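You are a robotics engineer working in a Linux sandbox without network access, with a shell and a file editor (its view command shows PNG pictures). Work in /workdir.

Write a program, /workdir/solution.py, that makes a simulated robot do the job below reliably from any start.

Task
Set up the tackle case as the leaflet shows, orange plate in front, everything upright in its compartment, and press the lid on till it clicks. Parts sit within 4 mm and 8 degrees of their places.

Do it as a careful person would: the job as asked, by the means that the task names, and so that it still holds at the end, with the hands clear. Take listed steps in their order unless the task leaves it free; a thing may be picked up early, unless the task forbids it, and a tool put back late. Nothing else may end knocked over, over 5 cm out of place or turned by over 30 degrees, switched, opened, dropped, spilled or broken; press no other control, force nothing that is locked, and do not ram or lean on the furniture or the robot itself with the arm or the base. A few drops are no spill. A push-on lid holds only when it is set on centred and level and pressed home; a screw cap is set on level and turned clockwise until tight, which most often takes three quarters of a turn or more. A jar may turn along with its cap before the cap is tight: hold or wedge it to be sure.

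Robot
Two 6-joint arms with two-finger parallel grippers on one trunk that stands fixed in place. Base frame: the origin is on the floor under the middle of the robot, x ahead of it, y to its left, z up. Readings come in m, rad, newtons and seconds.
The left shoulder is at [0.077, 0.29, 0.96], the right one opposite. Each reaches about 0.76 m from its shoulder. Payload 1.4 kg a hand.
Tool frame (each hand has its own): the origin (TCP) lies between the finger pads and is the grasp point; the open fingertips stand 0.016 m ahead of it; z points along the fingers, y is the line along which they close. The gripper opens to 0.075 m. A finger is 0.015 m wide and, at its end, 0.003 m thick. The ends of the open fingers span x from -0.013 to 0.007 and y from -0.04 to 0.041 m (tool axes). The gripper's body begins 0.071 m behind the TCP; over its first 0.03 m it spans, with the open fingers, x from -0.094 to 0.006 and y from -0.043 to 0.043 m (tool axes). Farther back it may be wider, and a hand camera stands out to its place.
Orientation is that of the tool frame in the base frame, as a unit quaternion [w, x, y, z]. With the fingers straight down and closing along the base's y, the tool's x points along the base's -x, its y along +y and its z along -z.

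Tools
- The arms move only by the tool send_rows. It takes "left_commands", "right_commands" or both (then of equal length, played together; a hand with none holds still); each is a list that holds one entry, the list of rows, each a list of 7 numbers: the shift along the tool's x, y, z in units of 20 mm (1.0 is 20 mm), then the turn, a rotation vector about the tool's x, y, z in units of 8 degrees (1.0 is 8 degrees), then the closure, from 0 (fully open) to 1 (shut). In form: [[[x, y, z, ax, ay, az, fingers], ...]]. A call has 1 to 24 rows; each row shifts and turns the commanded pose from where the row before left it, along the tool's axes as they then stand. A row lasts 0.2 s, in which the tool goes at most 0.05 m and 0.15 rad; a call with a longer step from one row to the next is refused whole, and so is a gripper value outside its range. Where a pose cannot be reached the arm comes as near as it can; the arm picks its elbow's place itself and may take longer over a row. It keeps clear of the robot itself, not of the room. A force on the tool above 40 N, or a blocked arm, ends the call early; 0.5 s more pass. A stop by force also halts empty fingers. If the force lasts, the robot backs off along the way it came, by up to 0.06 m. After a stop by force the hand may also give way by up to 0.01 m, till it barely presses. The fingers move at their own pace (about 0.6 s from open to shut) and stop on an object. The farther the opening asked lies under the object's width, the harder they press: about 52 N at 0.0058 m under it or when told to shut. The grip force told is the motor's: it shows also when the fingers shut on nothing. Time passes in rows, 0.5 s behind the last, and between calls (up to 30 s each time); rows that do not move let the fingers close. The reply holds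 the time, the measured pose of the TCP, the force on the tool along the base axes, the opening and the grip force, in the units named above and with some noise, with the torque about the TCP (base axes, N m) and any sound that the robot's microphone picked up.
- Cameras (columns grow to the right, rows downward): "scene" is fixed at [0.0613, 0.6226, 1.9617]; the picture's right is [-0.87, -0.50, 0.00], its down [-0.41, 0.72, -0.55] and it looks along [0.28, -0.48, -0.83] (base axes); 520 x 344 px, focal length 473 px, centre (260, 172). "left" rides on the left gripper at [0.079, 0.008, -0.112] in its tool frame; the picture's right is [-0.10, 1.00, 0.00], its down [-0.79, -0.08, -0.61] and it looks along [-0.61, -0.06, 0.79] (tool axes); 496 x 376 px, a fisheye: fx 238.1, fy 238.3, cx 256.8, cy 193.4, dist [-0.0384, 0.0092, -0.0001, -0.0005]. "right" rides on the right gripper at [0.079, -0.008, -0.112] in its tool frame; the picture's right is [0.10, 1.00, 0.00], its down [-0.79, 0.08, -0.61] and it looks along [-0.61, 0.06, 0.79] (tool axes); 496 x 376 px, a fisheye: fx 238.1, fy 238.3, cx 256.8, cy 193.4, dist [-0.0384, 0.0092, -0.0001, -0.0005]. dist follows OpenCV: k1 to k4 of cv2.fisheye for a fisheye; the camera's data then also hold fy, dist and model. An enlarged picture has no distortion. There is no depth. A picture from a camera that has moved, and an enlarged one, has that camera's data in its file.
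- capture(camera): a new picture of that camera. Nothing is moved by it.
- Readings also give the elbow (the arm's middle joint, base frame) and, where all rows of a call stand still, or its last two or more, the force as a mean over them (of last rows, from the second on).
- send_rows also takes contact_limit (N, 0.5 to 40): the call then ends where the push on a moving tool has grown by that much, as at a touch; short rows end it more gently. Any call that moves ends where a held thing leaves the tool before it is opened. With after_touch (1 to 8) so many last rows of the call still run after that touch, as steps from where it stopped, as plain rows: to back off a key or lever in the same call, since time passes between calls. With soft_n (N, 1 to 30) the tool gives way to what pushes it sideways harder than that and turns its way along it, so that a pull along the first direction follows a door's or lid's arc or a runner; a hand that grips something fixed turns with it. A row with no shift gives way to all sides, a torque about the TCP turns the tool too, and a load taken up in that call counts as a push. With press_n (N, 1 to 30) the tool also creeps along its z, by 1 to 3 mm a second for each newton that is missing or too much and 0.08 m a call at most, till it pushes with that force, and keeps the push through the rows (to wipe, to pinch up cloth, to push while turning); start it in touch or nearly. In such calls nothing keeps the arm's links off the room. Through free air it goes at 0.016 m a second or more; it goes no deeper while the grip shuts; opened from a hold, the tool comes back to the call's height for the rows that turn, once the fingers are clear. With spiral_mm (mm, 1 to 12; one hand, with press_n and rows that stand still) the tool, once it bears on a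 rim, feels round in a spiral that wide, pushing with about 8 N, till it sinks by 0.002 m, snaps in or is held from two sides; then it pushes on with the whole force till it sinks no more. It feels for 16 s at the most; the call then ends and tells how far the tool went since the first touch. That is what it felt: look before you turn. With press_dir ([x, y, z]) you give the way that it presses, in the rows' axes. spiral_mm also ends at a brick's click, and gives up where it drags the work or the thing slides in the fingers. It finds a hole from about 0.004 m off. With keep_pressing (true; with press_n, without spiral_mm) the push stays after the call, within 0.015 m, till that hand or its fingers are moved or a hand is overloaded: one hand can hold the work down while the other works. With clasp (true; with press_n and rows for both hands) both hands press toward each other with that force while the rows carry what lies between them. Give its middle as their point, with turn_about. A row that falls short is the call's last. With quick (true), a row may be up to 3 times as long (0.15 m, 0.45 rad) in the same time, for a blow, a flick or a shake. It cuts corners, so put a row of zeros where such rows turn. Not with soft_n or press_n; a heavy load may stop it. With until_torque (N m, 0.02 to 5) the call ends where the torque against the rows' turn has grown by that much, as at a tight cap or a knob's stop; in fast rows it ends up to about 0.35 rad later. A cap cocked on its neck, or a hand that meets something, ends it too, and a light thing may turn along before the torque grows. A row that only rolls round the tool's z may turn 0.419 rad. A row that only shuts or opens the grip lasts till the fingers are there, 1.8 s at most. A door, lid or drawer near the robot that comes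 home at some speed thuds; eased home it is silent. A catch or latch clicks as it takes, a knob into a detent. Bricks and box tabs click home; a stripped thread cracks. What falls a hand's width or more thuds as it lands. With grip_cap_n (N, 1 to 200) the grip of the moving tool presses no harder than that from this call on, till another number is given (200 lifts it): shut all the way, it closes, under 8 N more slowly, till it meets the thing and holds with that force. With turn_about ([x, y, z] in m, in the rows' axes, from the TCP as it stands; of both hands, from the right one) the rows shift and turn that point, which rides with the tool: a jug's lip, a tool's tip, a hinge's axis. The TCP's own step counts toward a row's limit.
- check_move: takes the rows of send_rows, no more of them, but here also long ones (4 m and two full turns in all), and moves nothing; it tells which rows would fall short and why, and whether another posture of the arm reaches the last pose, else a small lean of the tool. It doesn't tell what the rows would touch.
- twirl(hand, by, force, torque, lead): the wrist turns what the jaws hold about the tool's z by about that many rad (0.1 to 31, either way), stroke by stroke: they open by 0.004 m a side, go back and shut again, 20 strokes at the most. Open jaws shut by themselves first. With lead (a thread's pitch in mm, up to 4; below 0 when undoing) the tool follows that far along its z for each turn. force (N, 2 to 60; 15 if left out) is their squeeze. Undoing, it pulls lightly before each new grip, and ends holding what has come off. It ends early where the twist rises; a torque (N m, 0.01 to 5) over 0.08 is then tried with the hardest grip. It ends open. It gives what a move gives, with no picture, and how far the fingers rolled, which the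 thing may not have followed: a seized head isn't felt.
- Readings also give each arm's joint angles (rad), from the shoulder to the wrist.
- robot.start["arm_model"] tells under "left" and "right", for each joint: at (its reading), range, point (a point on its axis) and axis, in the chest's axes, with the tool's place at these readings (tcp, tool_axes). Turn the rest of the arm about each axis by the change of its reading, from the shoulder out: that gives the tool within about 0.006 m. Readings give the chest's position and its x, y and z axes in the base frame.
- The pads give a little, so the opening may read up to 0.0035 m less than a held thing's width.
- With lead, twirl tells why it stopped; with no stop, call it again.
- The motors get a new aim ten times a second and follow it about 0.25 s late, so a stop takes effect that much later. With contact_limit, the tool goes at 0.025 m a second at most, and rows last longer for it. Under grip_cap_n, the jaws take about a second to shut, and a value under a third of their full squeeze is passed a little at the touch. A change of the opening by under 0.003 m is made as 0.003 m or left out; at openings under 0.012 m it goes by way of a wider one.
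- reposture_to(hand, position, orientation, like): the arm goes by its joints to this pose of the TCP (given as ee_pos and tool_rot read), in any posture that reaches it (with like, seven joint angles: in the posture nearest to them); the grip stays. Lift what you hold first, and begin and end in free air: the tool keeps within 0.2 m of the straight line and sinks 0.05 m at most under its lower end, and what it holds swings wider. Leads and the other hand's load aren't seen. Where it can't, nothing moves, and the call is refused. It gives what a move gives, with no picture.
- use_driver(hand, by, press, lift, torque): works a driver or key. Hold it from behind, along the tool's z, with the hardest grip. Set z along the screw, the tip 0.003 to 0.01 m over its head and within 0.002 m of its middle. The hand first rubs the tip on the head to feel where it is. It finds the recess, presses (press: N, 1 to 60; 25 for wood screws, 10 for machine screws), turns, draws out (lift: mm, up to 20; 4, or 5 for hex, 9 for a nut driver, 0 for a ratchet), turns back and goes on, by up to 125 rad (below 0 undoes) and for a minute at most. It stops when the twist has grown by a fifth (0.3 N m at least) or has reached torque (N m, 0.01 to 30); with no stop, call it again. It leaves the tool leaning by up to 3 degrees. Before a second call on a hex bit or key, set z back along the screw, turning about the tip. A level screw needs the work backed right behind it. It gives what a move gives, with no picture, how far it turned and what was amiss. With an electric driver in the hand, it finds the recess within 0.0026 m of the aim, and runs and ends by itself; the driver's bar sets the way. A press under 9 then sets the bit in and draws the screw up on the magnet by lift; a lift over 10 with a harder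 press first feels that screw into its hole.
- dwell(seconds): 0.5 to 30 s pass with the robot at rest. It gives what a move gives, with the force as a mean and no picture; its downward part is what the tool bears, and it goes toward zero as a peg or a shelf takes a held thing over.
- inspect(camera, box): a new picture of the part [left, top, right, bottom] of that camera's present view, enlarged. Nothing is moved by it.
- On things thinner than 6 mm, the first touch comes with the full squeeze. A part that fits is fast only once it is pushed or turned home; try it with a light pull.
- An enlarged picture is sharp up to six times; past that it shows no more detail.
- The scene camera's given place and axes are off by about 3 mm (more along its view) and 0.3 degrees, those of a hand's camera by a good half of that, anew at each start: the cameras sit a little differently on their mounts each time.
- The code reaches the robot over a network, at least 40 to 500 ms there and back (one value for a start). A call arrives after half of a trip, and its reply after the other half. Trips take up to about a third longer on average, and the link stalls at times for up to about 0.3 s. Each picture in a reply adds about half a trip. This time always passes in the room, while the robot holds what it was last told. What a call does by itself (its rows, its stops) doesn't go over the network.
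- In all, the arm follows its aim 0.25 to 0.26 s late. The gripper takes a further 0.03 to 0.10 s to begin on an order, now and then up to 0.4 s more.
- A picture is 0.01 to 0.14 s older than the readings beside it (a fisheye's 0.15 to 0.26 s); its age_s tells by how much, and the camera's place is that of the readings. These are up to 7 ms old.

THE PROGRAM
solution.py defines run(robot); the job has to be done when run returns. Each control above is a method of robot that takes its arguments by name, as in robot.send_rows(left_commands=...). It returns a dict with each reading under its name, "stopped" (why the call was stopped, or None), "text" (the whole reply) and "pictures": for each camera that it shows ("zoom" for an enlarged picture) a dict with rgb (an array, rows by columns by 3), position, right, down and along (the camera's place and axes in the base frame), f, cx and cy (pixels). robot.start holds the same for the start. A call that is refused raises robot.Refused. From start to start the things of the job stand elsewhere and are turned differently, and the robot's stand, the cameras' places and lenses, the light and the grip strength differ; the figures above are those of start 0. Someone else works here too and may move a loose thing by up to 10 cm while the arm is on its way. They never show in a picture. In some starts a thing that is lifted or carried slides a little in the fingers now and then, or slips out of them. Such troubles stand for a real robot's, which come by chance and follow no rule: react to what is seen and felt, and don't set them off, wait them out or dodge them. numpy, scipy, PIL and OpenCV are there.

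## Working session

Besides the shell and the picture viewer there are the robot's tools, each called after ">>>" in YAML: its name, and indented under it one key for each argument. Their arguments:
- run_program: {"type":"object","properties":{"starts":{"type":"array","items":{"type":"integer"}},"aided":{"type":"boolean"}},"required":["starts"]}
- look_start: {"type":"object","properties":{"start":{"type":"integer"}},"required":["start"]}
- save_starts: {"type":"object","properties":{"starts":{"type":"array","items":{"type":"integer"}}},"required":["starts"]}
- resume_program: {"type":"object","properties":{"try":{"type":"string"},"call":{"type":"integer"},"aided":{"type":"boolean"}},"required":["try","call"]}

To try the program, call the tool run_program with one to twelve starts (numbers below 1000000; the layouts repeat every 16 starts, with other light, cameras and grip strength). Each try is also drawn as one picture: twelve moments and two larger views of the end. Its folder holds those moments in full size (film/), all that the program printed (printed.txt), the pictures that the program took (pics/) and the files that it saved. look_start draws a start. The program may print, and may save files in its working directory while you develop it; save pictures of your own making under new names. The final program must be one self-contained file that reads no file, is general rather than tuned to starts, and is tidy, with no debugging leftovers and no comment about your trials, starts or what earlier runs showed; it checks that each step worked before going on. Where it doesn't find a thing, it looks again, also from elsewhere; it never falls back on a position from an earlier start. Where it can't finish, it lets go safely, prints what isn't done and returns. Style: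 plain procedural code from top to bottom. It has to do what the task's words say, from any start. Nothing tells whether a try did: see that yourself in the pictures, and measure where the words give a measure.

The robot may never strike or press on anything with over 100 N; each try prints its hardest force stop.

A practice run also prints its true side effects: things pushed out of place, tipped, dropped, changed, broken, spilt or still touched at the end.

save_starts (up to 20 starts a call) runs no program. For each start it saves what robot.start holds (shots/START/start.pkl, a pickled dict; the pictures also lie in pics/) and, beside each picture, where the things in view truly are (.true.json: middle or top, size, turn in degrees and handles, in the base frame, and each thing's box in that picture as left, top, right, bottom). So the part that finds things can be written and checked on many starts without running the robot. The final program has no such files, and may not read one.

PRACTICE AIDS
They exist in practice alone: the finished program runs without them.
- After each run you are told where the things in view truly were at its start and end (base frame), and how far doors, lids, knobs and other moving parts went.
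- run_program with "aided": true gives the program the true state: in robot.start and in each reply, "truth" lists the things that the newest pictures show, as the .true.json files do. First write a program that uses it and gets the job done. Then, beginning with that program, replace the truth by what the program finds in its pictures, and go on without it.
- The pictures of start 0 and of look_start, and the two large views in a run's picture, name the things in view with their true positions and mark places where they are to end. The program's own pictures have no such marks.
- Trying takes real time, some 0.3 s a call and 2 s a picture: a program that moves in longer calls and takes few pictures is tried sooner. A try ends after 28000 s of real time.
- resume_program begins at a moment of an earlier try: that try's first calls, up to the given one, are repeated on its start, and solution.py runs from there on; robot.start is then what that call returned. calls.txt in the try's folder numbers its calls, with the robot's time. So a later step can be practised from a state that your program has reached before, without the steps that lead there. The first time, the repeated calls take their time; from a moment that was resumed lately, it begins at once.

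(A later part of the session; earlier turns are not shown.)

```bash
cd /workdir; cat src/c_things.py
```

```text
# ---------------------------------------------------------------- things

POT = turned((0.0184, 0), (0.0193, 0.016), (0.0195, 0.0226), (0.0179, 0.024))
SPOOL = turned((0.0229, 0.0172), (0.0229, 0.0185), (0.0224, 0.019))
BOBBER = turned((0.0135, 0.0139), (0.0125, 0.0237), (0.0066, 0.029))
BOBBER_FOOT, BOBBER_STEM = turned((0.0085, 0), (0.0125, 0.0042), (0.0135, 0.0139)), turned((0.0018, 0.035))
WEIGHT = turned((0.0118, 0), (0.013, 0.003), (0.0127, 0.008), (0.0113, 0.015), (0.0075, 0.021), (0.004, 0.0246))
LURE = mirrored((0.001, 0.014),
                (-0.0228, 0.0036), (-0.003, 0.0096), (0.0188, 0.0105), (0.0345, 0.0056), (0.0378, 0.0015))
TAIL = mirrored((0.006, 0.0094), (-0.038, 0.0095), (-0.023, 0.0033))
WAIST = pose([-0.022, 0, 0])
DIVIDER = np.vstack([block([-0.027, 0.027], [-0.001, 0.001], [0]),
                     block([-0.0285, 0.0285], [-0.001, 0.001], [0.003, 0.036])])
RACKED_DIVIDER = block([-0.0285, 0.0285], [-0.001, 0.001], [0.012, 0.036])
HANDLE = block([-0.0395, 0.0395], [-0.0063, 0.0063], [0.0125, 0.0345])
PLATE = grid([-CASE_HALF[0] - 0.002], np.linspace(-0.028, 0.028, 8), np.linspace(0.014, 0.026, 4))
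LID_HALF, LID_TOP = np.array([0.1432, 0.0949]), 0.012
CLEAR_PLATE = block(*np.outer(LID_HALF, [-1, 1]), [0, LID_TOP])
RACK_FLOOR, RACK_TOP, CASE_FLOOR = 0.008, 0.02, 0.004


def kind(name, parts, half, height, grip_height, symmetry=0.0, level=0.0):
    """A sort of thing: its coloured convex parts, half its footprint, its height, where it is gripped, the
    turn after which it looks the same (0 if round), and the height at which it stands before it is packed."""
    half = np.broadcast_to(half, 2)
    sort = SimpleNamespace(name=name, parts=parts, half=half, extent=LID_HALF if name == "lid" else half,
                           height=height, grip_height=grip_height, symmetry=symmetry, level=level,
                           thinnest=max(2 * half[1] - 0.007, 0.0007), rightings=[])
    sort.upright = sort
    return sort


def fallen(name, axis, tilt, pivot, tilts, yaw=0, more_parts=(), unseen=np.zeros((0, 3))):
    """A sort of thing as it lies after a fall, turned by yaw and tilted about an axis (degrees). It is gripped at the
    pivot, a point of the upright thing. Its rightings are the poses, at lesser tilts, in which it may be let go."""
    parts = [*KINDS[name].parts, *more_parts]
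    body = np.vstack([unseen, *[shape for _, shape in parts]])

    def resting(tilt):
        T = pose([0, 0, 0], about(axis, tilt * DEG) @ about(2, yaw * DEG)) @ pose(np.negative(pivot))
        return raised(T, -apply(T, body)[:, 2].min())

    rest, points = resting(tilt), apply(resting(tilt), body)
    sort = kind(f"{name} at {tilt}, {yaw}", [(colour, apply(rest, shape)) for colour, shape in parts],
                np.abs(points[:, :2]).max(0), points[:, 2].max(), max((rest @ pose(pivot))[2, 3], 0.0115),
                0 if tilt == 180 else 2 * np.pi)
    sort.upright, sort.rest, sort.rightings = KINDS[name], rest, [resting(each) @ inv(rest) for each in tilts]
    return sort


def by_waist(lure):
    """A lure as it is gripped at its narrow waist."""
    parts = [(colour, apply(inv(WAIST), shape)) for colour, shape in lure.parts]
    sort = kind(lure.name + " by its waist", parts, (0.06, 0.0065), lure.height, lure.grip_height, lure.symmetry)
    sort.upright = lure
    return sort


KINDS = {each.name: each for each in (
    kind("gold lure", [("yellow", LURE), ("red", TAIL)], (0.0385, 0.011), 0.016, 0.013, 2 * np.pi),
    kind("teal lure", [("teal", LURE), ("red", TAIL)], (0.0385, 0.011), 0.016, 0.013, 2 * np.pi),
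    kind("green pot", [("green", POT)], 0.0195, 0.024, 0.019),
    kind("black pot", [("black", POT)], 0.0195, 0.024, 0.019),
    kind("spool", [("blue", SPOOL)], 0.023, 0.019, 0.016),
    kind("red bobber", [("red", BOBBER)], 0.0135, 0.035, 0.016),
    kind("yellow bobber", [("yellow", BOBBER)], 0.0135, 0.035, 0.016),
    kind("pink weight", [("pink", WEIGHT)], 0.013, 0.03, 0.013),
    kind("purple weight", [("purple", WEIGHT)], 0.013, 0.03, 0.013),
    kind("divider", [("orange", DIVIDER)], (0.0285, 0.001), 0.036, 0.028, np.pi, RACK_FLOOR),
    kind("lid", [("orange", HANDLE), ("grey", CLEAR_PLATE)], (0.0405, 0.007), 0.035, 0.026, np.pi))}
DIVIDERS, LID = KINDS["divider"], KINDS["lid"]
WAISTS = {name: by_waist(KINDS[name]) for name in ("gold lure", "teal lure")}
FLAT_DIVIDER = fallen("divider", 1, 90, [0, 0, 0.018], [0], 90)
CROSSWISE_DIVIDER = fallen("divider", 0, 90, [0, 0, 0.018], [90])
FALLEN = [FLAT_DIVIDER] + [fallen(name, 0, 90, [0.004, 0.005, 0.0075], [30, 37]) for name in ("gold lure", "teal lure")]
FALLEN += [fallen(name, 1, tilt, [0, 0, height], tilts) for name in ("green pot", "black pot")
           for tilt, height, tilts in ((85, 0.015, [0, 12, 24]), (180, 0.011, [85, 97]))]
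FALLEN += [fallen(name, 1, tilt, [0, 0, 0.0139], tilts, 0, [("grey", BOBBER_FOOT)], BOBBER_STEM)
           for name in ("red bobber", "yellow bobber") for tilt, tilts in ((84, [0, 8, 16]), (135, [84]))]
FALLEN += [fallen(name, 1, 116, [0, 0, 0.009], [20, 28, 36]) for name in ("pink weight", "purple weight")]


def place(name, x, y, yaw=0.0, z=CASE_FLOOR):
    """A place in the case, and whether its part is there."""
    return SimpleNamespace(sort=KINDS[name], pose=flat(x, y, yaw, z), filled=False)


def leaflet():
    """The places that the leaflet shows, in its order."""
    outer, inner = 0.1033, 0.0343
    return [place("divider", ROW, 0), place("divider", 0, SLOT_PITCH), place("divider", 0, -SLOT_PITCH),
            place("divider", -ROW, SLOT_PITCH), place("divider", -ROW, 0), place("divider", -ROW, -SLOT_PITCH),
            place("gold lure", ROW, 0.069, -np.pi / 2), place("teal lure", ROW, -0.069, -np.pi / 2),
            place("green pot", 0, outer), place("spool", 0, 0.032),
            place("spool", 0, -0.032), place("black pot", 0, -outer),
            place("red bobber", -ROW, outer), place("yellow bobber", -ROW, inner),
            place("pink weight", -ROW, -inner), place("purple weight", -ROW, -outer),
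            place("lid", 0, 0, np.pi / 2, 0.034)]


def silhouette(view, points):
    """The corners of a convex point set that make its outline in a picture, in order."""
    seen = apply(inv(view.pose), points)
    plane = (seen[:, :2] / np.maximum(seen[:, 2:], 1e-3)).astype(np.float32)
    return points[cv2.convexHull(plane, returnPoints=False)[:, 0]]


def outline(view, points):
    """Points spread along a silhouette, their pixels, and the outward normals there."""
    ring = silhouette(view, points)
    sides = np.roll(ring, -1, 0) - ring
    lengths = norm(project(view, ring + sides) - project(view, ring), axis=1)
    counts = np.ceil(lengths / max(lengths.sum() / 70, 1) + 1e-6).astype(int)
    side = np.repeat(np.arange(len(ring)), counts)
    points = ring[side] + sides[side] * np.concatenate([(np.arange(n) + 0.5) / n for n in counts])[:, None]
    uv = project(view, points)
    normal = (project(view, points + 0.01 * sides[side]) - uv)[:, ::-1] * [1, -1]
    return points, uv, normal / (norm(normal, axis=1, keepdims=True) + 1e-12)


def compartment(w, points):
    """A number for the compartment in which each point of the case frame lies; 0 outside the case."""
    row = np.rint(points[:, 0] / ROW)
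    number = 10 * (row + 2)
    for x, y in [each.pose[:2, 3] for each in w.places if each.filled and each.sort is DIVIDERS]:
        number += (row == round(x / ROW)) & (points[:, 1] > y)
    return number * (np.abs(points[:, :2]) < CASE_HALF).all(1)


def behind_wall(w, view, points):
    """Which points the walls and dividers of the case hide from the camera."""
    eye, points = apply(inv(case_pose(w)), view.pose[None, :3, 3])[0], apply(inv(case_pose(w)), points)
    share = (RIM + 0.002 - points[:, 2:]) / max(eye[2] - points[:, 2].min(), 1e-3)
    at_rim = points + (eye - points) * np.clip(share, 0, 1)
    return compartment(w, points) != compartment(w, at_rim)


def in_sight(w, view, parts, T, shape, points):
    """Which points of one part of a thing at pose T are hidden neither by the hands, the walls nor its other parts."""
    others = [apply(T, other) for _, other in parts if other is not shape and other is not CLEAR_PLATE]
    hidden = view.blind | cover(view, others, 1) if others else view.blind
    return (sample(hidden, project(view, points)[:, None])[:, 0] == 0) & ~behind_wall(w, view, points)


def edge_profiles(w, view, parts, T, steps, fine):
    """Looks across the outline of a thing at pose T for the place where its colour ends; if fine, for any
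    sharp step, as sheen takes the colour from the very edge.

    Returns the edge's strength at those steps (pixels) across each visible point, how a nudge of
    the thing moves each point, and the share of the outline that is in view.
    """
    found, half = [], max(2 * (steps[1] - steps[0]), 1)
    for colour, shape in parts:
        points, uv, normal = outline(view, apply(T, shape))
        seen = in_sight(w, view, parts, T, shape, points)
        rates = np.stack([((project(view, points + 1e-5 * e) - uv) * normal).sum(1) for e in T[:3, :3].T], 1) / 1e-5
        inner, middle, outer = [uv[:, None] + normal[:, None] * (steps + shift)[:, None] for shift in (-half, 0, half)]
        drop = np.tanh(4 * sample(tint(view, colour), inner)) - np.tanh(4 * sample(tint(view, colour), outer))
        if fine:
            drop = 0.2 * drop + np.tanh(2 * norm(sample(view.log, inner) - sample(view.log, outer), axis=2))
        drop = np.maximum(drop, 0) * (sample(view.blind, middle) == 0)
        found.append(np.c_[drop, rates, np.cross(apply(inv(T), points), rates), seen])
    found = np.vstack(found)
    seen = found[:, -1] > 0
    return found[seen, :-7], found[seen, -7:-1], seen.mean()


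def fit_outline(w, view, parts, T, spread):
    """Fits a thing's coloured parts to a picture, from pose T with that spread (shifts and turns, its own axes).

    Returns the pose, the share of the visible outline that agrees, and the share that is in view.
    """
    scale = view.lens["f"] / norm(T[:3, 3] - view.pose[:3, 3])
    first, last = float(np.clip(2.5 * scale * max(spread[:3]), 4, 60)), max(2.0, 0.001 * scale)
    prior, start = np.diag(1 / (np.array(spread) + 1e-5) ** 2), T
    for reach, fine in ((first, False), (0.6 * first, False), (3.5 * last, True), (last, True), (last, True)):
        steps = np.linspace(-reach, reach, 49)
        drop, J, in_view = edge_profiles(w, view, parts, T, steps, fine)
        if fine and reach > last:
            root = np.minimum(spread, np.repeat([0.0015, 0.06], 3))
            T = T @ nudge(root * consensus(w, np.minimum(drop, 0.6), reach, J * root))
            continue
        peak = np.argmax(drop * (1 - 0.5 * (steps / reach) ** 2), 1)
        weight = drop ** 2 * (np.abs(steps - steps[peak][:, None]) <= max(reach / 12, 1)) + 1e-9
        miss, trust = weight @ steps / weight.sum(1), np.clip(drop[np.arange(len(J)), peak] / 0.4, 0, 1) ** 2
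        step = np.zeros(6)
        for _ in range(4):
            weight = trust / (1 + ((miss - J @ step) / (0.3 * reach)) ** 2) / (0.6 * reach) ** 2
            step = np.linalg.solve(J.T @ (J * weight[:, None]) + prior,
                                   J.T @ (weight * miss) - prior @ offset(inv(start) @ T))
        T = T @ nudge(step)
    agrees = (np.abs(miss - J @ step) < 0.6 + 0.0003 * scale) & (trust > 0.2)
    return T, agrees.sum() / max(len(agrees), 1), in_view


def lengthwise(view, T):
    """Slides a divider along its length to where its colour ends best. Seen edge-on, only its corners tell that."""
    points, uv, normal = outline(view, apply(T, DIVIDER))
    weights = ((project(view, points + 0.001 * T[:3, 0]) - uv) * normal).sum(1) ** 2
    shifts, colour = np.linspace(-0.02, 0.02, 81), np.tanh(4 * tint(view, "orange"))
    uv = project(view, points + shifts[:, None, None] * T[:3, 0])
    drop = sum(sample(colour, uv - k * normal) - sample(colour, uv + k * normal) for k in (1, 2, 3))
    scores = drop * (sample(view.blind, uv) == 0) @ weights / weights.sum() - 50 * np.abs(shifts)
    return T @ flat(shifts[scores.argmax()], 0)


def blob_shape(moments):
    """Middle and covariance of a patch of pixels."""
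    area = moments["m00"] + 1e-9
    spread = np.array([[moments["mu20"], moments["mu11"]], [moments["mu11"], moments["mu02"]]]) / area
    return np.array([moments["m10"], moments["m01"]]) / area, spread + 0.5 * np.eye(2)


def guess_poses(view, sort, shape, middle, spread, level):
    """Poses of a thing whose main part, of that shape, would make such a patch; the likeliest first."""
    point = on_level(view, middle, level + (shape[:, 2].min() + shape[:, 2].max()) / 2)
    guesses = []
    for yaw in np.arange(0, sort.symmetry or 0.01, 7.5 * DEG):
        T = flat(*(point - about(2, yaw) @ shape.mean(0))[:2], yaw, level)
        model = blob_shape(cv2.moments(project(view, silhouette(view, apply(T, shape))).astype(np.float32)))
        guesses.append((norm(np.log(np.linalg.eigvals(inv(model[1]) @ spread).real)), yaw, T))
    guesses.sort(key=lambda guess: guess[0])
    opposite = [guess for guess in guesses if abs(wrap(guess[1] - guesses[0][1])) > 150 * DEG]
    chosen = guesses[:1] + opposite[:1]
    if sort.rightings and not sort.upright.symmetry:
        chosen = sorted(guesses, key=lambda guess: guess[1])[::6]
    return [T for unlike, _, T in chosen if unlike < 1.2]


def filled(w, view, parts, T):
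    """The least share of a part's visible inside that has the part's colour."""
    shares = []
    for colour, shape in parts:
        ring = outline(view, apply(T, shape))[0]
        inside = np.linspace(ring, ring.mean(0), 6)[1:-1].reshape(-1, 3)
        uv, seen = project(view, inside)[:, None], in_sight(w, view, parts, T, shape, inside)
        shares.append(np.mean(sample(tint(view, colour), uv)[seen] > 0) if seen.any() else 0.5)
    return min(shares[0], 0.4 + min(shares))


def in_case(w, T, margin=0.0):
    return bool((np.abs((inv(case_pose(w)) @ T)[:3, 3]) < np.r_[CASE_HALF + margin, 0.08]).all())


def loose(w, sort):
    return [thing for thing in w.things if thing.sort.upright is sort]


def on_lid(w, T):
    return any((np.abs((inv(lid.pose) @ T)[:2, 3]) < LID_HALF - 0.01).all() for lid in loose(w, LID))


def small_parts(w):
    return [thing for thing in w.things if thing.sort not in (DIVIDERS, LID)]


def within(sort, T, point, margin):
    return bool((np.abs(apply(inv(T), point[None])[0, :2]) < sort.half + margin).all())


def share_of(view, colour, points):
    """The share of the visible points that has a colour; nan if most are hidden."""
    uv = project(view, points)[:, None]
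    seen = sample(view.blind, uv) == 0
    return np.mean(sample(tint(view, colour), uv)[seen] > 0) if seen.mean() > 0.5 else np.nan


def near_enough(view, point):
    return norm(point - view.pose[:3, 3]) < 2.6 * view.pose[2, 3] + 0.05


def lid_poses(view, middle):
    """The pose of the lid, if the orange patch at that pixel is its handle: the clear plate greys the wood around."""
    poses = flat(*on_level(view, middle, HANDLE[:, 2].mean())[:2], np.arange(0, 180, 5) * DEG)
    points = footprint(LID_HALF - 0.01, LID_TOP)
    shares = np.nan_to_num([share_of(view, "grey", apply(T, points[np.abs(points[:, 1]) > 0.03])) for T in poses])
    return [poses[ndimage.uniform_filter1d(shares, 5, mode="wrap").argmax()]] if shares.max() > 0.6 else []


def patches(w, view, colour):
    """The middle and the spread of each patch of a colour that lies over the table, near enough to make out."""
    mask = ((tint(view, colour) > 0) & (view.blind == 0)).astype(np.uint8)
    if colour == "orange" and not all(each.filled for each in w.places[:6]):
        known = [PLATE] + [apply(each.pose, DIVIDER) for each in w.places[:6] if each.filled]
        mask &= 1 - cover(view, [apply(case_pose(w), points) for points in known], int(view.lens["f"] / 80))
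    _, labels, boxes, _ = cv2.connectedComponentsWithStats(mask)
    for label in np.flatnonzero(boxes[1:, 4] > 20) + 1:
        hull = cv2.convexHull(np.argwhere(labels == label)[:, ::-1].astype(np.float32) + 0.5)
        middle, spread = blob_shape(cv2.moments(hull))
        point = on_level(view, middle, 0.015)
        if w.edge < point[0] < 0.86 and abs(point[1]) < 0.8 and near_enough(view, point):
            yield middle, spread


def sighting(sort, T, doubt=0.0, merit=1.0):
    """A loose thing: the doubt is about its pose, the merit is how well the picture matched its sort."""
    return SimpleNamespace(sort=sort, pose=T, doubt=doubt, merit=merit)


def sightings(w, view, sort, parts, guesses, least):
    """Those guesses of a thing's pose that the picture bears out, refined."""
    found = []
    for T in guesses:
        T, agrees, in_view = fit_outline(w, view, parts, T, leeway(sort, T, 0.005 if sort is LID else 0.003))
        merit = agrees * filled(w, view, parts, T)
        if agrees > 0.6 and in_view > 0.45 and merit > least:
            distance = norm(T[:3, 3] - view.pose[:3, 3])
            doubt = (distance / (agrees * in_view)) ** 2 / (view.pose[2, 3] * view.lens["f"])
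            found.append(sighting(sort, T, doubt, merit))
    return found


def credit(seen):
    """How far a sighting is believed. From above, an upside-down pot looks like an upright one, which is likelier."""
    return seen.merit - (0.08 if seen.sort.rightings and not seen.sort.symmetry else 0)


def spot(w, view, sort):
    """Sightings of things of a sort that stand on the table or in the case. Once anything has fallen, also of those
    that lie; and of the lid on the packed case."""
    parts = [("orange", RACKED_DIVIDER)] if sort is DIVIDERS else sort.parts
    colour, shape = parts[0]
    least, found = 0.72 if colour == "black" else 0.42, []
    for middle, spread in patches(w, view, colour):
        point, higher = pose(on_level(view, middle, 0.015)), on_level(view, middle, HANDLE[:, 2].mean())
        if sort is DIVIDERS and any(within(LID, lid.pose, higher, 0.012) for lid in loose(w, LID)):
            continue
        ground = CASE_FLOOR if in_case(w, point) else LID_TOP * (w.upset and sort is not LID and on_lid(w, point))
        guesses = guess_poses(view, sort, shape, middle, spread, max(ground, sort.level))
        if colour == "orange":
            lids = lid_poses(view, middle)
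            guesses = [] if in_case(w, point, 0.025) else lids if sort is LID else [] if lids else guesses
        here = sightings(w, view, sort, parts, guesses, least)
        if sort is LID and not here and in_case(w, point, 0.15) and all(each.filled for each in w.places[:-1]):
            level = RIM - 0.002 if in_case(w, pose(on_level(view, middle, 0.06))) else 0.025
            here = sightings(w, view, sort, parts[:1], guess_poses(view, sort, shape, middle, spread, level), 0.7)
        if w.upset and not (view.lens.get("model") == "fisheye" and any(seen.merit > 0.8 for seen in here)):
            levels = [RACK_TOP if any(within(DIVIDERS, cell, point[:3, 3], 0.018) for cell in w.rack) else ground]
            levels += [RIM] * (sort is DIVIDERS and in_case(w, point))
            for lying, level in product([each for each in FALLEN if each.upright is sort], levels):
                guesses = guess_poses(view, lying, lying.parts[0][1], middle, spread, level)
                here += sightings(w, view, lying, lying.parts, guesses, max(least, 0.55))
        found += sorted(here, key=credit, reverse=True)[:1]
    return found


def leeway(sort, T, shift):
    """The spread of a thing within about that much of T: level, unless something holds it up."""
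    turn = shift * (sort.symmetry > 0) * (80 if sort.rightings else 30)
    return [shift, shift, 0.008, 0.1, 0.1, turn] if T[2, 3] > sort.level + 0.008 else [shift, shift, 0.001, 0, 0, turn]


def overlap(a, b):
    return within(a.sort, a.pose, b.pose[:3, 3], 0.008) or within(b.sort, b.pose, a.pose[:3, 3], 0.008)


def weight_of(seen):
    """How well a sighting explains its spot: a thing of two colours counts double."""
    return seen.merit * len(seen.sort.upright.parts)


def notice(w, view):
    """Brings the list of loose things up to date with a picture."""
    w.things = [thing for thing in w.things if not (near_enough(view, thing.pose[:3, 3]) and share_of(
        view, "wood", apply(thing.pose, footprint(0.6 * thing.sort.half, thing.sort.height / 3))) > 0.8)]
    settled = [sighting(each.sort, case_pose(w) @ each.pose) for each in w.places if each.filled]
    waiting = {each.sort.name for each in w.places if not each.filled}
    found = [seen for sort in KINDS.values() if sort.name in waiting for seen in spot(w, view, sort)]
    for seen in sorted(found, key=weight_of, reverse=True):
        if any(overlap(seen, other) for other in settled):
            continue
        settled.append(seen)
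        sure = seen.merit > 0.8
        same = [thing for thing in w.things if overlap(seen, thing) or (sure and seen.sort is thing.sort is LID)]
        known = same[0] if same else None
        if known is None:
            w.things.append(seen)
        elif seen.doubt < known.doubt or (sure and norm(gap(seen.pose, known.pose)[:2]) > 0.02):
            if seen.sort.upright is known.sort.upright or weight_of(seen) > weight_of(known):
                vars(known).update(vars(seen))
    handles = [thing for thing in w.things if thing.sort is LID]
    w.things = [thing for thing in w.things if thing.sort.upright.name in waiting
                and not (thing.sort is DIVIDERS and any(overlap(thing, lid) for lid in handles))]
    racked = [thing.pose for thing in w.things if thing.sort is DIVIDERS]
    for T in racked:
        in_a_row = sum(norm(gap(T, other)[:2]) < 0.05 for other in racked) > 1
        if in_a_row and not any(within(DIVIDERS, cell, T[:3, 3], 0.018) for cell in w.rack):
            w.rack.append(T)
```

```bash
cd /workdir; sed -n 1,420p src/e_work.py
```

```text
# ---------------------------------------------------------------- getting about

PARKING = (0.30, 0.42, 0.24, 10, 12)
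CASE_LOOKOUTS = [(0.46, 0.08, 0.25, -25, 17), (0.40, 0.16, 0.26, -40, 20), (0.50, 0.22, 0.26, -10, 22)]
TABLE_LOOKOUTS = [(0.46, 0.08, 0.25, -25, 17), (0.34, 0.10, 0.22, -28, 12), (0.50, 0.34, 0.25, 0, 20), PARKING]
MORE_LOOKOUTS = [(0.58, 0.12, 0.18, -15, 38), (0.60, 0.38, 0.18, 5, 38), (0.46, 0.55, 0.20, 25, 20),
                 (0.42, 0.28, 0.16, 25, 8), (0.40, 0.00, 0.16, -40, 10), (0.28, 0.24, 0.16, -10, 0)]
CALIBRATION_VIEWS = [(0.06, 0.48, 0.05, 0.17, -50, 22), (0.08, 0.48, 0, 0.16, 15, 25), (0, 0.56, 0.04, 0.2, -20, 40)]


def lookout(arm, x, y, z, yaw, lean):
    """A pose of the left tool, mirrored for the right one; angles in degrees."""
    return pose([x, y * arm.side, z], attitude(yaw * arm.side * DEG, lean * DEG))


def other(w, arm):
    return w.arms[arm is w.arms[0]]


def nearer(w, point):
    return w.arms[int(point[1] < 0)]


def above(arm, T):
    """The pose over T at which this hand and what it holds pass over everything."""
    if not arm.held:
        return hovering(T)
    return hovering(T, apply(arm.held.pose, footprint(arm.held.sort.extent)))


def drawn_in(arm, T, reach):
    """Tool pose T, moved towards the arm's base until it is within that reach."""
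    out = T[:2, 3] - arm.base[:2]
    return pose([*(out * min(reach / norm(out) - 1, 0)), 0]) @ T


def at_ease(w, arm, T):
    """Tool pose T, moved towards the arm's base until the elbow is well bent."""
    while joints_for(w, arm, T)[2] < 0.7:
        T = drawn_in(arm, T, norm(T[:2, 3] - arm.base[:2]) - 0.01)
    return T


def rise(w, arm):
    """Goes up until the hand passes over everything, aiming past its sag; at the end of its reach, inwards as well."""
    aim = above(arm, tool_pose(w, arm))
    for attempt in range(9):
        short = gap(above(arm, tool_pose(w, arm)), tool_pose(w, arm))[2]
        if short < 0.011:
            return get_in_step(w, arm)
        if attempt:
            aim = raised(aim, min(short - 0.005, 0.01))
            aim = drawn_in(arm, aim, norm(aim[:2, 3] - arm.base[:2]) - 0.015 * (strain(w, arm, aim) > 3))
        glide(w, arm, aim, pace=0.015, free=False)
        arm.aim = arm.aim if arm.in_step else arm.q
    raise Unfinished(f"the {arm.hand} hand is stuck")


def travel(w, arm, T):
    """Goes up, then over to the target. After a stop it goes on more slowly."""
    for pace in (0.03, 0.02, 0.01, 0.005):
        rise(w, arm)
        if glide(w, arm, T, pace=pace):
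            return
    raise Unfinished(f"the {arm.hand} arm is blocked")


def descend(w, arm, T, *heights):
    """Comes down over a tool pose by way of those heights, mending its aim at each."""
    for height in heights:
        far = norm(gap(tool_pose(w, arm), raised(T, height))[:3]) > 0.025
        if not (glide(w, arm, raised(T, height), pace=0.012) if far else inch(w, arm, raised(T, height))):
            break


def step_back(w, arm):
    """Sends an arm to its post, out of the other one's way."""
    post = lookout(arm, *PARKING) if arm.post is None else arm.post
    if norm(gap(tool_pose(w, arm), post)[:3]) > 0.025:
        travel(w, arm, post)


def visit(w, arm, T):
    step_back(w, other(w, arm))
    travel(w, arm, T)


# ---------------------------------------------------------------- looking


def find_case(w, arm):
    """Looks for the case from where the hand is, then from lookouts. Returns a picture of it."""
    for place in [None] + CASE_LOOKOUTS:
        if place:
            visit(w, arm, lookout(arm, *place))
        view = snap(w, arm)
        if (w.spread[CASE_STATE, CASE_STATE][0, 0] < 0.05 ** 2 and track_case(w, view)) or spot_case(w, view):
            return view
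    raise Unfinished("the case was not found")


def calibrate(w, arm):
    """Learns the errors of an arm and its camera by looking at the case from several sides that have to agree."""
    visit(w, arm, lookout(arm, *CASE_LOOKOUTS[0]))
    set_opening(w, arm, FULL_OPENING)
    balance(w, arm)
    before = w.state.copy(), w.spread.copy()
    for attempt in range(4):
        views, found = [find_case(w, arm)], [case_pose(w)[:2, 3]]
        for back, farthest, aside, *stance in CALIBRATION_VIEWS:
            x, y = found[-1]
            travel(w, arm, lookout(arm, min(x - back, farthest), max(y * arm.side + aside, 0), *stance))
            views.append(find_case(w, arm))
            found.append(case_pose(w)[:2, 3])
        note("calibrated", np.ptp(found, axis=0) * 1000)
        if np.ptp(found, axis=0).max() < 0.02:
            return seat_camera(w, arm, views)
        w.state, w.spread = before[0].copy(), before[1].copy()
        loosen_case(w, 0.05 * attempt, 0.3 * attempt)
    raise Unfinished("the views of the case do not agree")


def plate_in_front(w, arm):
    """Whether the side of the case that faces the robot bears the orange plate."""
    x, y, yaw = w.state[CASE_STATE]
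    shares = []
    for aside in (0.03, -0.03):
        visit(w, arm, pose([min(x - 0.14, 0.45), y + aside, 0.16], attitude(-0.3 * arm.side, 15 * DEG)))
        view = find_case(w, arm)
        shares.append(share_of(view, "orange", apply(case_pose(w) @ flat(0, 0, wrap(yaw, np.pi) - yaw), PLATE)))
    return np.mean(shares) > 0.35


def look(w, arm):
    """Keeps the case and the loose things up to date from where the hand is. Returns the picture."""
    view = snap(w, arm)
    track_case(w, view)
    notice(w, view)
    return view


def overlook(w, point, height, aside):
    """Brings the nearer hand to where its camera looks steeply down on a point; returns its arm."""
    arm = nearer(w, point)
    out = point - arm.base[:2]
    reach = np.clip(norm(out), 0.25, 0.6)
    yaw, lean = np.arctan2(out[1], out[0]), np.interp(reach, [0.42, 0.6], [8, 36]) * DEG
    T = pose([*(arm.base[:2] + out / norm(out) * reach), height], attitude(yaw + aside, lean))
    visit(w, arm, at_ease(w, arm, T))
    return arm


def peer(w, point):
    """Brings the nearer hand to where its camera is straight above a point, to see past the walls; returns its arm."""
    arm = nearer(w, point)
    turns = attitude(*(grid(np.arange(-105, 106, 15), [-20, -10, 0], np.arange(-40, 41, 10)) * DEG).T)
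    poses = pose(np.r_[point, 0.22] - turns @ arm.mount[:3, 3], turns)
    down = pixels(arm.lens, -(poses @ arm.mount)[:, 2, :3])
    costs = strain(w, arm, poses) + (norm(down - [arm.lens["cx"], arm.lens["cy"]], axis=1) / 100) ** 2
    costs += 0.1 * np.maximum(70 - down[:, 1], 0) + 0.5 * w.random.random(len(costs))
    if costs.min() > 10:
        return overlook(w, point, 0.16, 0)
    visit(w, arm, poses[costs.argmin()])
    return arm


def missing(w):
    """The sorts of which fewer loose ones are known than places wait for."""
    waiting = [each.sort for each in w.places if not each.filled]
    return [sort for sort in waiting if sum(each is sort for each in waiting) > len(loose(w, sort))]


def survey(w, lookouts, enough=lambda: False):
    """Looks over the table with both hands in turn, until it has seen enough. Returns the pictures."""
    views = []
    for arm in sorted(free_arms(w), key=lambda arm: arm.side * tool_pose(w, arm)[1, 3]):
        for place in lookouts:
            if not enough():
                visit(w, arm, lookout(arm, *place))
                views.append(look(w, arm))
    return views


def find(w, sort):
    """The loose things of a sort. If none is known, it searches the table and the case."""
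    for lookouts in (TABLE_LOOKOUTS, TABLE_LOOKOUTS + MORE_LOOKOUTS):
        survey(w, lookouts, lambda: loose(w, sort))
        w.upset |= not loose(w, sort)
        for point in grid([0.04, -0.04], [0.07, -0.07], [0]):
            if not loose(w, sort):
                look(w, peer(w, apply(case_pose(w), point[None])[0, :2]))
    if not loose(w, sort):
        raise Unfinished(f"no {sort.name} was found")
    return loose(w, sort)


def measure(w, arm, parts, T, spread, least=0.45):
    """The pose of a thing near T, from an enlarged picture; None if it is not there."""
    points = apply(T, np.vstack([shape for _, shape in parts]))
    view = snap(w, arm, points.mean(0), norm(points - points.mean(0), axis=1).max() + 0.012)
    if parts is DIVIDERS.parts:
        T, spread = lengthwise(view, fit_outline(w, view, parts, T, spread)[0]), [0.0003, *spread[1:]]
    T, agrees, in_view = fit_outline(w, view, parts, T, spread)
    fill = filled(w, view, parts, T)
    note("measure", round(agrees, 2), round(in_view, 2), round(fill, 2))
    return T if agrees > least and in_view > 0.25 and fill > 0.1 and agrees + fill > 0.9 else None


def forget(w, thing):
    w.things = [each for each in w.things if each is not thing]


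def still_there(w, arm, thing):
    """Measures a thing from close by; forgets it if it is not there. After several attempts, it may have fallen."""
    T = measure(w, arm, thing.sort.parts, thing.pose, leeway(thing.sort, thing.pose, 0.004))
    if T is None:
        forget(w, thing)
        w.upset |= w.restless > 0.8
        return False
    thing.pose, thing.doubt = T, 0.0
    return True


# ---------------------------------------------------------------- taking and laying

def gripped(w, arm, sort):
    """Whether the fingers stand as far apart as that sort of thing is wide. A grip off its middle would not last."""
    over = 0.01 if sort is LID else 0.004 if sort.rightings and sort.upright is not DIVIDERS else 0.0006
    under = 0.003 + 0.0005 * w.restless if sort.upright is sort else 1
    return max(sort.thinnest, 2 * sort.half[1] - under) < arm.width < 2 * sort.half[1] + over


def check_grip(w, arm):
    """Measures how the held thing sits in the fingers."""
    held = arm.held
    spread = [0.003, 0.003, 0.0015, 0, 0, 0.08 * (held.sort.symmetry > 0)]
    T = measure(w, arm, held.sort.parts, tool_pose(w, arm) @ held.pose, spread, 0.6 if held.sort is LID else 0.45)
    if T is not None:
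        note("grip", offset(inv(tool_pose(w, arm) @ held.pose) @ T) * 1000)
        held.pose = inv(tool_pose(w, arm)) @ T


def after_slip(w, arm):
    """Clears the hand that has lost its load, and looks where that fell."""
    T, arm.held, w.upset = tool_pose(w, arm), None, True
    note("SLIP", tool_pose(w, arm)[:3, 3])
    rise(w, arm)
    set_opening(w, arm, FULL_OPENING)
    for each in w.arms:
        each.post = None
    if in_case(w, flat(*T[:2, 3]), 0.02):
        look(w, peer(w, T[:2, 3]))
    for height, aside in ((0.2, -0.3), (0.13, 0.2)):
        look(w, overlook(w, T[:2, 3], height, aside))


def let_go(w, arm, width):
    """Opens the fingers, but not so far that they wedge between walls, and draws them off slowly."""
    least = 2 * arm.held.sort.half[1] + 0.001 if arm.held else 0
    off = -tool_pose(w, arm)[:3, 2] if arm.held and arm.held.sort.rightings else np.array([0, 0, 0.7])
    arm.held = arm.post = None
    set_opening(w, arm, width)
    if arm.width < width - 0.0006:
        note("wedged", width, arm.width)
        set_opening(w, arm, max(arm.width - 0.0025, least))
    T = tool_pose(w, arm)
    for length in (0.01, 0.026):
        inch(w, arm, pose(length * off) @ T, pace=0.004, free=False)
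    note("up", width, gap(tool_pose(w, arm), T)[:3] @ T[:3, :3] * 1000)
    rise(w, arm)


def take(w, plan):
    """Picks a thing up, unless a closer look shows it elsewhere than planned. In the case, a wall may hide a thing
    that has been measured before. Tells whether it is held."""
    arm, thing, planned = plan.arm, plan.thing, plan.thing.pose
    giver, handed = other(w, arm), planned[2, 3] > 0.1
    if giver.post is not None and norm(gap(giver.post, planned)[:2]) < 0.25 and not handed:
        giver.post = None
    visit(w, arm, hovering(planned @ plan.approach))
    set_opening(w, arm, plan.width)
    look(w, arm)
    top = thing.sort.height - thing.sort.grip_height + 0.012
    for heights in ((top + 0.012, top + 0.006), (top, 0.4 * top, 0)):
        there = still_there(w, arm, thing) or (in_case(w, planned) and thing.doubt == 0)
        if not there or thing.sort is not plan.sort or apart(thing.pose, planned, 0.007, 0.12):
            return False
        descend(w, arm, thing.pose @ plan.approach, *heights)

    def miss():
        return offset(inv(thing.pose @ plan.approach) @ tool_pose(w, arm))

    for _ in range(3):
        if 0.003 < norm(miss()[:3]) < 0.008:
            note("again", miss() * 1000)
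            descend(w, arm, thing.pose @ plan.approach, 0.005, 0)
    note("sunk", miss() * 1000)
    if norm(miss()[:3]) > 0.005:
        return False
    lies_flat = thing.sort.height < 0.005
    if lies_flat:
        inch(w, arm, raised(thing.pose @ plan.approach, -0.005), free=False)
    squeeze(w, arm, 50 if thing.sort in (DIVIDERS, LID) else 10 if lies_flat else 20)
    note("width", arm.width)
    if not gripped(w, arm, thing.sort):
        let_go(w, arm, plan.width)
        return False
    if handed:
        let_go(w, giver, FULL_OPENING)
    forget(w, thing)
    hold = plan.hold @ nudge(miss() * [1, 0, 1, 0, 1, 0])
    arm.held = SimpleNamespace(sort=thing.sort, pose=inv(hold), home=thing.pose)
    try:
        rise(w, arm)
    except Unfinished:
        glide(w, arm, thing.pose @ plan.hold, pace=0.01, free=False)
        let_go(w, arm, plan.width)
        return False
    if thing.sort is LID:
        arm.post = raised(drawn_in(arm, above(arm, thing.pose @ plan.hold), 0.45), 0.02)
        travel(w, arm, arm.post)
    return True


def lay(w, arm, goal):
    """Sets the held thing down at the pose that goal() gives."""
    sort = arm.held.sort

    def tool(height):
        return raised(goal() @ inv(arm.held.pose), height)

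    if in_case(w, goal()):
        arrive(w, arm, lambda: tool(0))
    else:
        travel(w, arm, above(arm, tool(0)))
    check_grip(w, arm)
    descend(w, arm, tool(0), 0.04, 0.022)
    for _ in range(4):
        descend(w, arm, tool(0), 0.013, 0.008, 0.004)
        for height in (0.0005, -0.001):
            inch(w, arm, tool(height), free=False)
            miss = gap(tool_pose(w, arm) @ arm.held.pose, goal())
            note("laid", miss * 1000)
            if miss[2] < 0.004:
                break
        if norm(miss[:2]) < (0.0013 if in_case(w, goal()) else 0.01) and miss[2] < 0.006:
            break
    widths = [opening_for(sort, spare) for spare in (0.009, 0.007, 0.005, 0.004, 0.003)]
    roomy = [width for width in widths if crowding(tool_pose(w, arm), width, obstacles(w)) < 3]
    let_go(w, arm, max(roomy + [opening_for(sort, RELEASE_GAP)]))
    if not in_case(w, goal()) and not sort.rightings:
        w.things.append(sighting(sort, flat(*goal()[:2, 3], heading(goal())), doubt=1.0, merit=0.5))


def put_down(w, arm):
    """Lays what a hand holds on a free spot of the table that it reaches with ease."""
    held = arm.held
    spots, costs = free_spots(w, sighting(held.sort, tool_pose(w, arm) @ held.pose), [])
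    goals = np.vstack([held.home[None], (spots[:, None] @ lays(held.sort)[0]).reshape(-1, 4, 4)])
    costs = np.r_[50, np.repeat(costs, len(lays(held.sort)[0]))]
    costs += sum(strain(w, arm, raised(goals @ inv(held.pose), height)) for height in (0, TRAVEL_HEIGHT))
    lay(w, arm, lambda: goals[costs.argmin()])


def relay(w, plan):
    """Carries out a plan for moving a thing on the table, unless the spot has been taken meanwhile."""
    arm, goal = plan.arm, plan.goal @ plan.turn
    if take(w, plan):
        travel(w, arm, above(arm, goal @ inv(arm.held.pose)))
        look(w, arm)
        if clearance(apply(goal, footprint(plan.sort.extent)), table_prisms(w)) < 0.008:
            put_down(w, arm)
        else:
            lay(w, arm, lambda: goal)
        w.tried.append((plan.sort, plan.thing.pose))
        look(w, arm)


def set_aside(w, thing, zone, onward=None):
    """Tries once to move a thing to a free spot outside a zone, from which it can go on to the onward pose."""
    plan = detour(w, thing, zone, onward)
    note("aside", thing.sort.name, thing.pose[:2, 3], plan and (plan.arm.hand, plan.goal[:2, 3].round(3), round(plan.cost, 1)))
    if thing.sort is LID and (plan is None or plan.cost > 9) and draw_in(w, thing):
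        return
    if plan is not None:
        return relay(w, plan)
    if thing.sort.name in WAISTS and in_case(w, thing.pose):
        thing.sort, thing.pose = WAISTS[thing.sort.name], thing.pose @ WAIST
        return set_aside(w, thing, zone)
    if onward is not None:
        clear_access(w, thing)
    look_closer(w, thing)


def clear_access(w, thing):
    """Moves what bars an easy grip on a thing: a small part, the lid, or else the case."""
    poses, widths, costs = min((taking_costs(w, arm, thing, []) for arm in w.arms), key=lambda each: each[2].min())
    slant, grip = np.unravel_index(np.argmin(costs + w.restless * w.random.random(costs.shape)), costs.shape)
    hand = apply(poses[slant, grip], np.vstack([finger_points(widths[slant]), body_points()]))
    for part in small_parts(w) + loose(w, LID):
        if part is not thing and clearance(hand, prisms_of(part.sort, part.pose)) < 0.007:
            return set_aside(w, part, [prism(pose(point), (0.01, 0.01), RIM) for point in hand[hand[:, 2] < RIM][::12]])
    if not in_case(w, thing.pose) and clearance(hand, swept([case_pose(w)])) < 0.007:
        side = (inv(case_pose(w)) @ thing.pose)[:2, 3]
        away = case_pose(w) @ flat(*-0.02 * np.sign(side) * (np.abs(side) > CASE_HALF))
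        stand_case(w, away if in_case(w, thing.pose, 0.035 + 0.02 * w.restless) else None)


def set_upright(w, thing):
    """Turns a fallen thing a step towards upright, or else lays it where that can be done."""
    for turn in thing.sort.rightings:
        plan = detour(w, thing, [], None, turn)
        note("right", thing.sort.name, thing.pose[:2, 3], round(heading(thing.pose) / DEG), plan and (plan.arm.hand, plan.goal[:2, 3].round(3), round(plan.cost, 1), round(np.arccos(-plan.hold[2, 2]) / DEG)))
        if plan is not None and plan.cost < 12 + w.restless:
            return relay(w, plan)
    spots, costs = free_spots(w, thing, [])
    costs += reaching_costs(w, thing.sort, spots, turn).min((0, 2))
    set_aside(w, thing, [], spots[costs.argmin()] @ turn)
```

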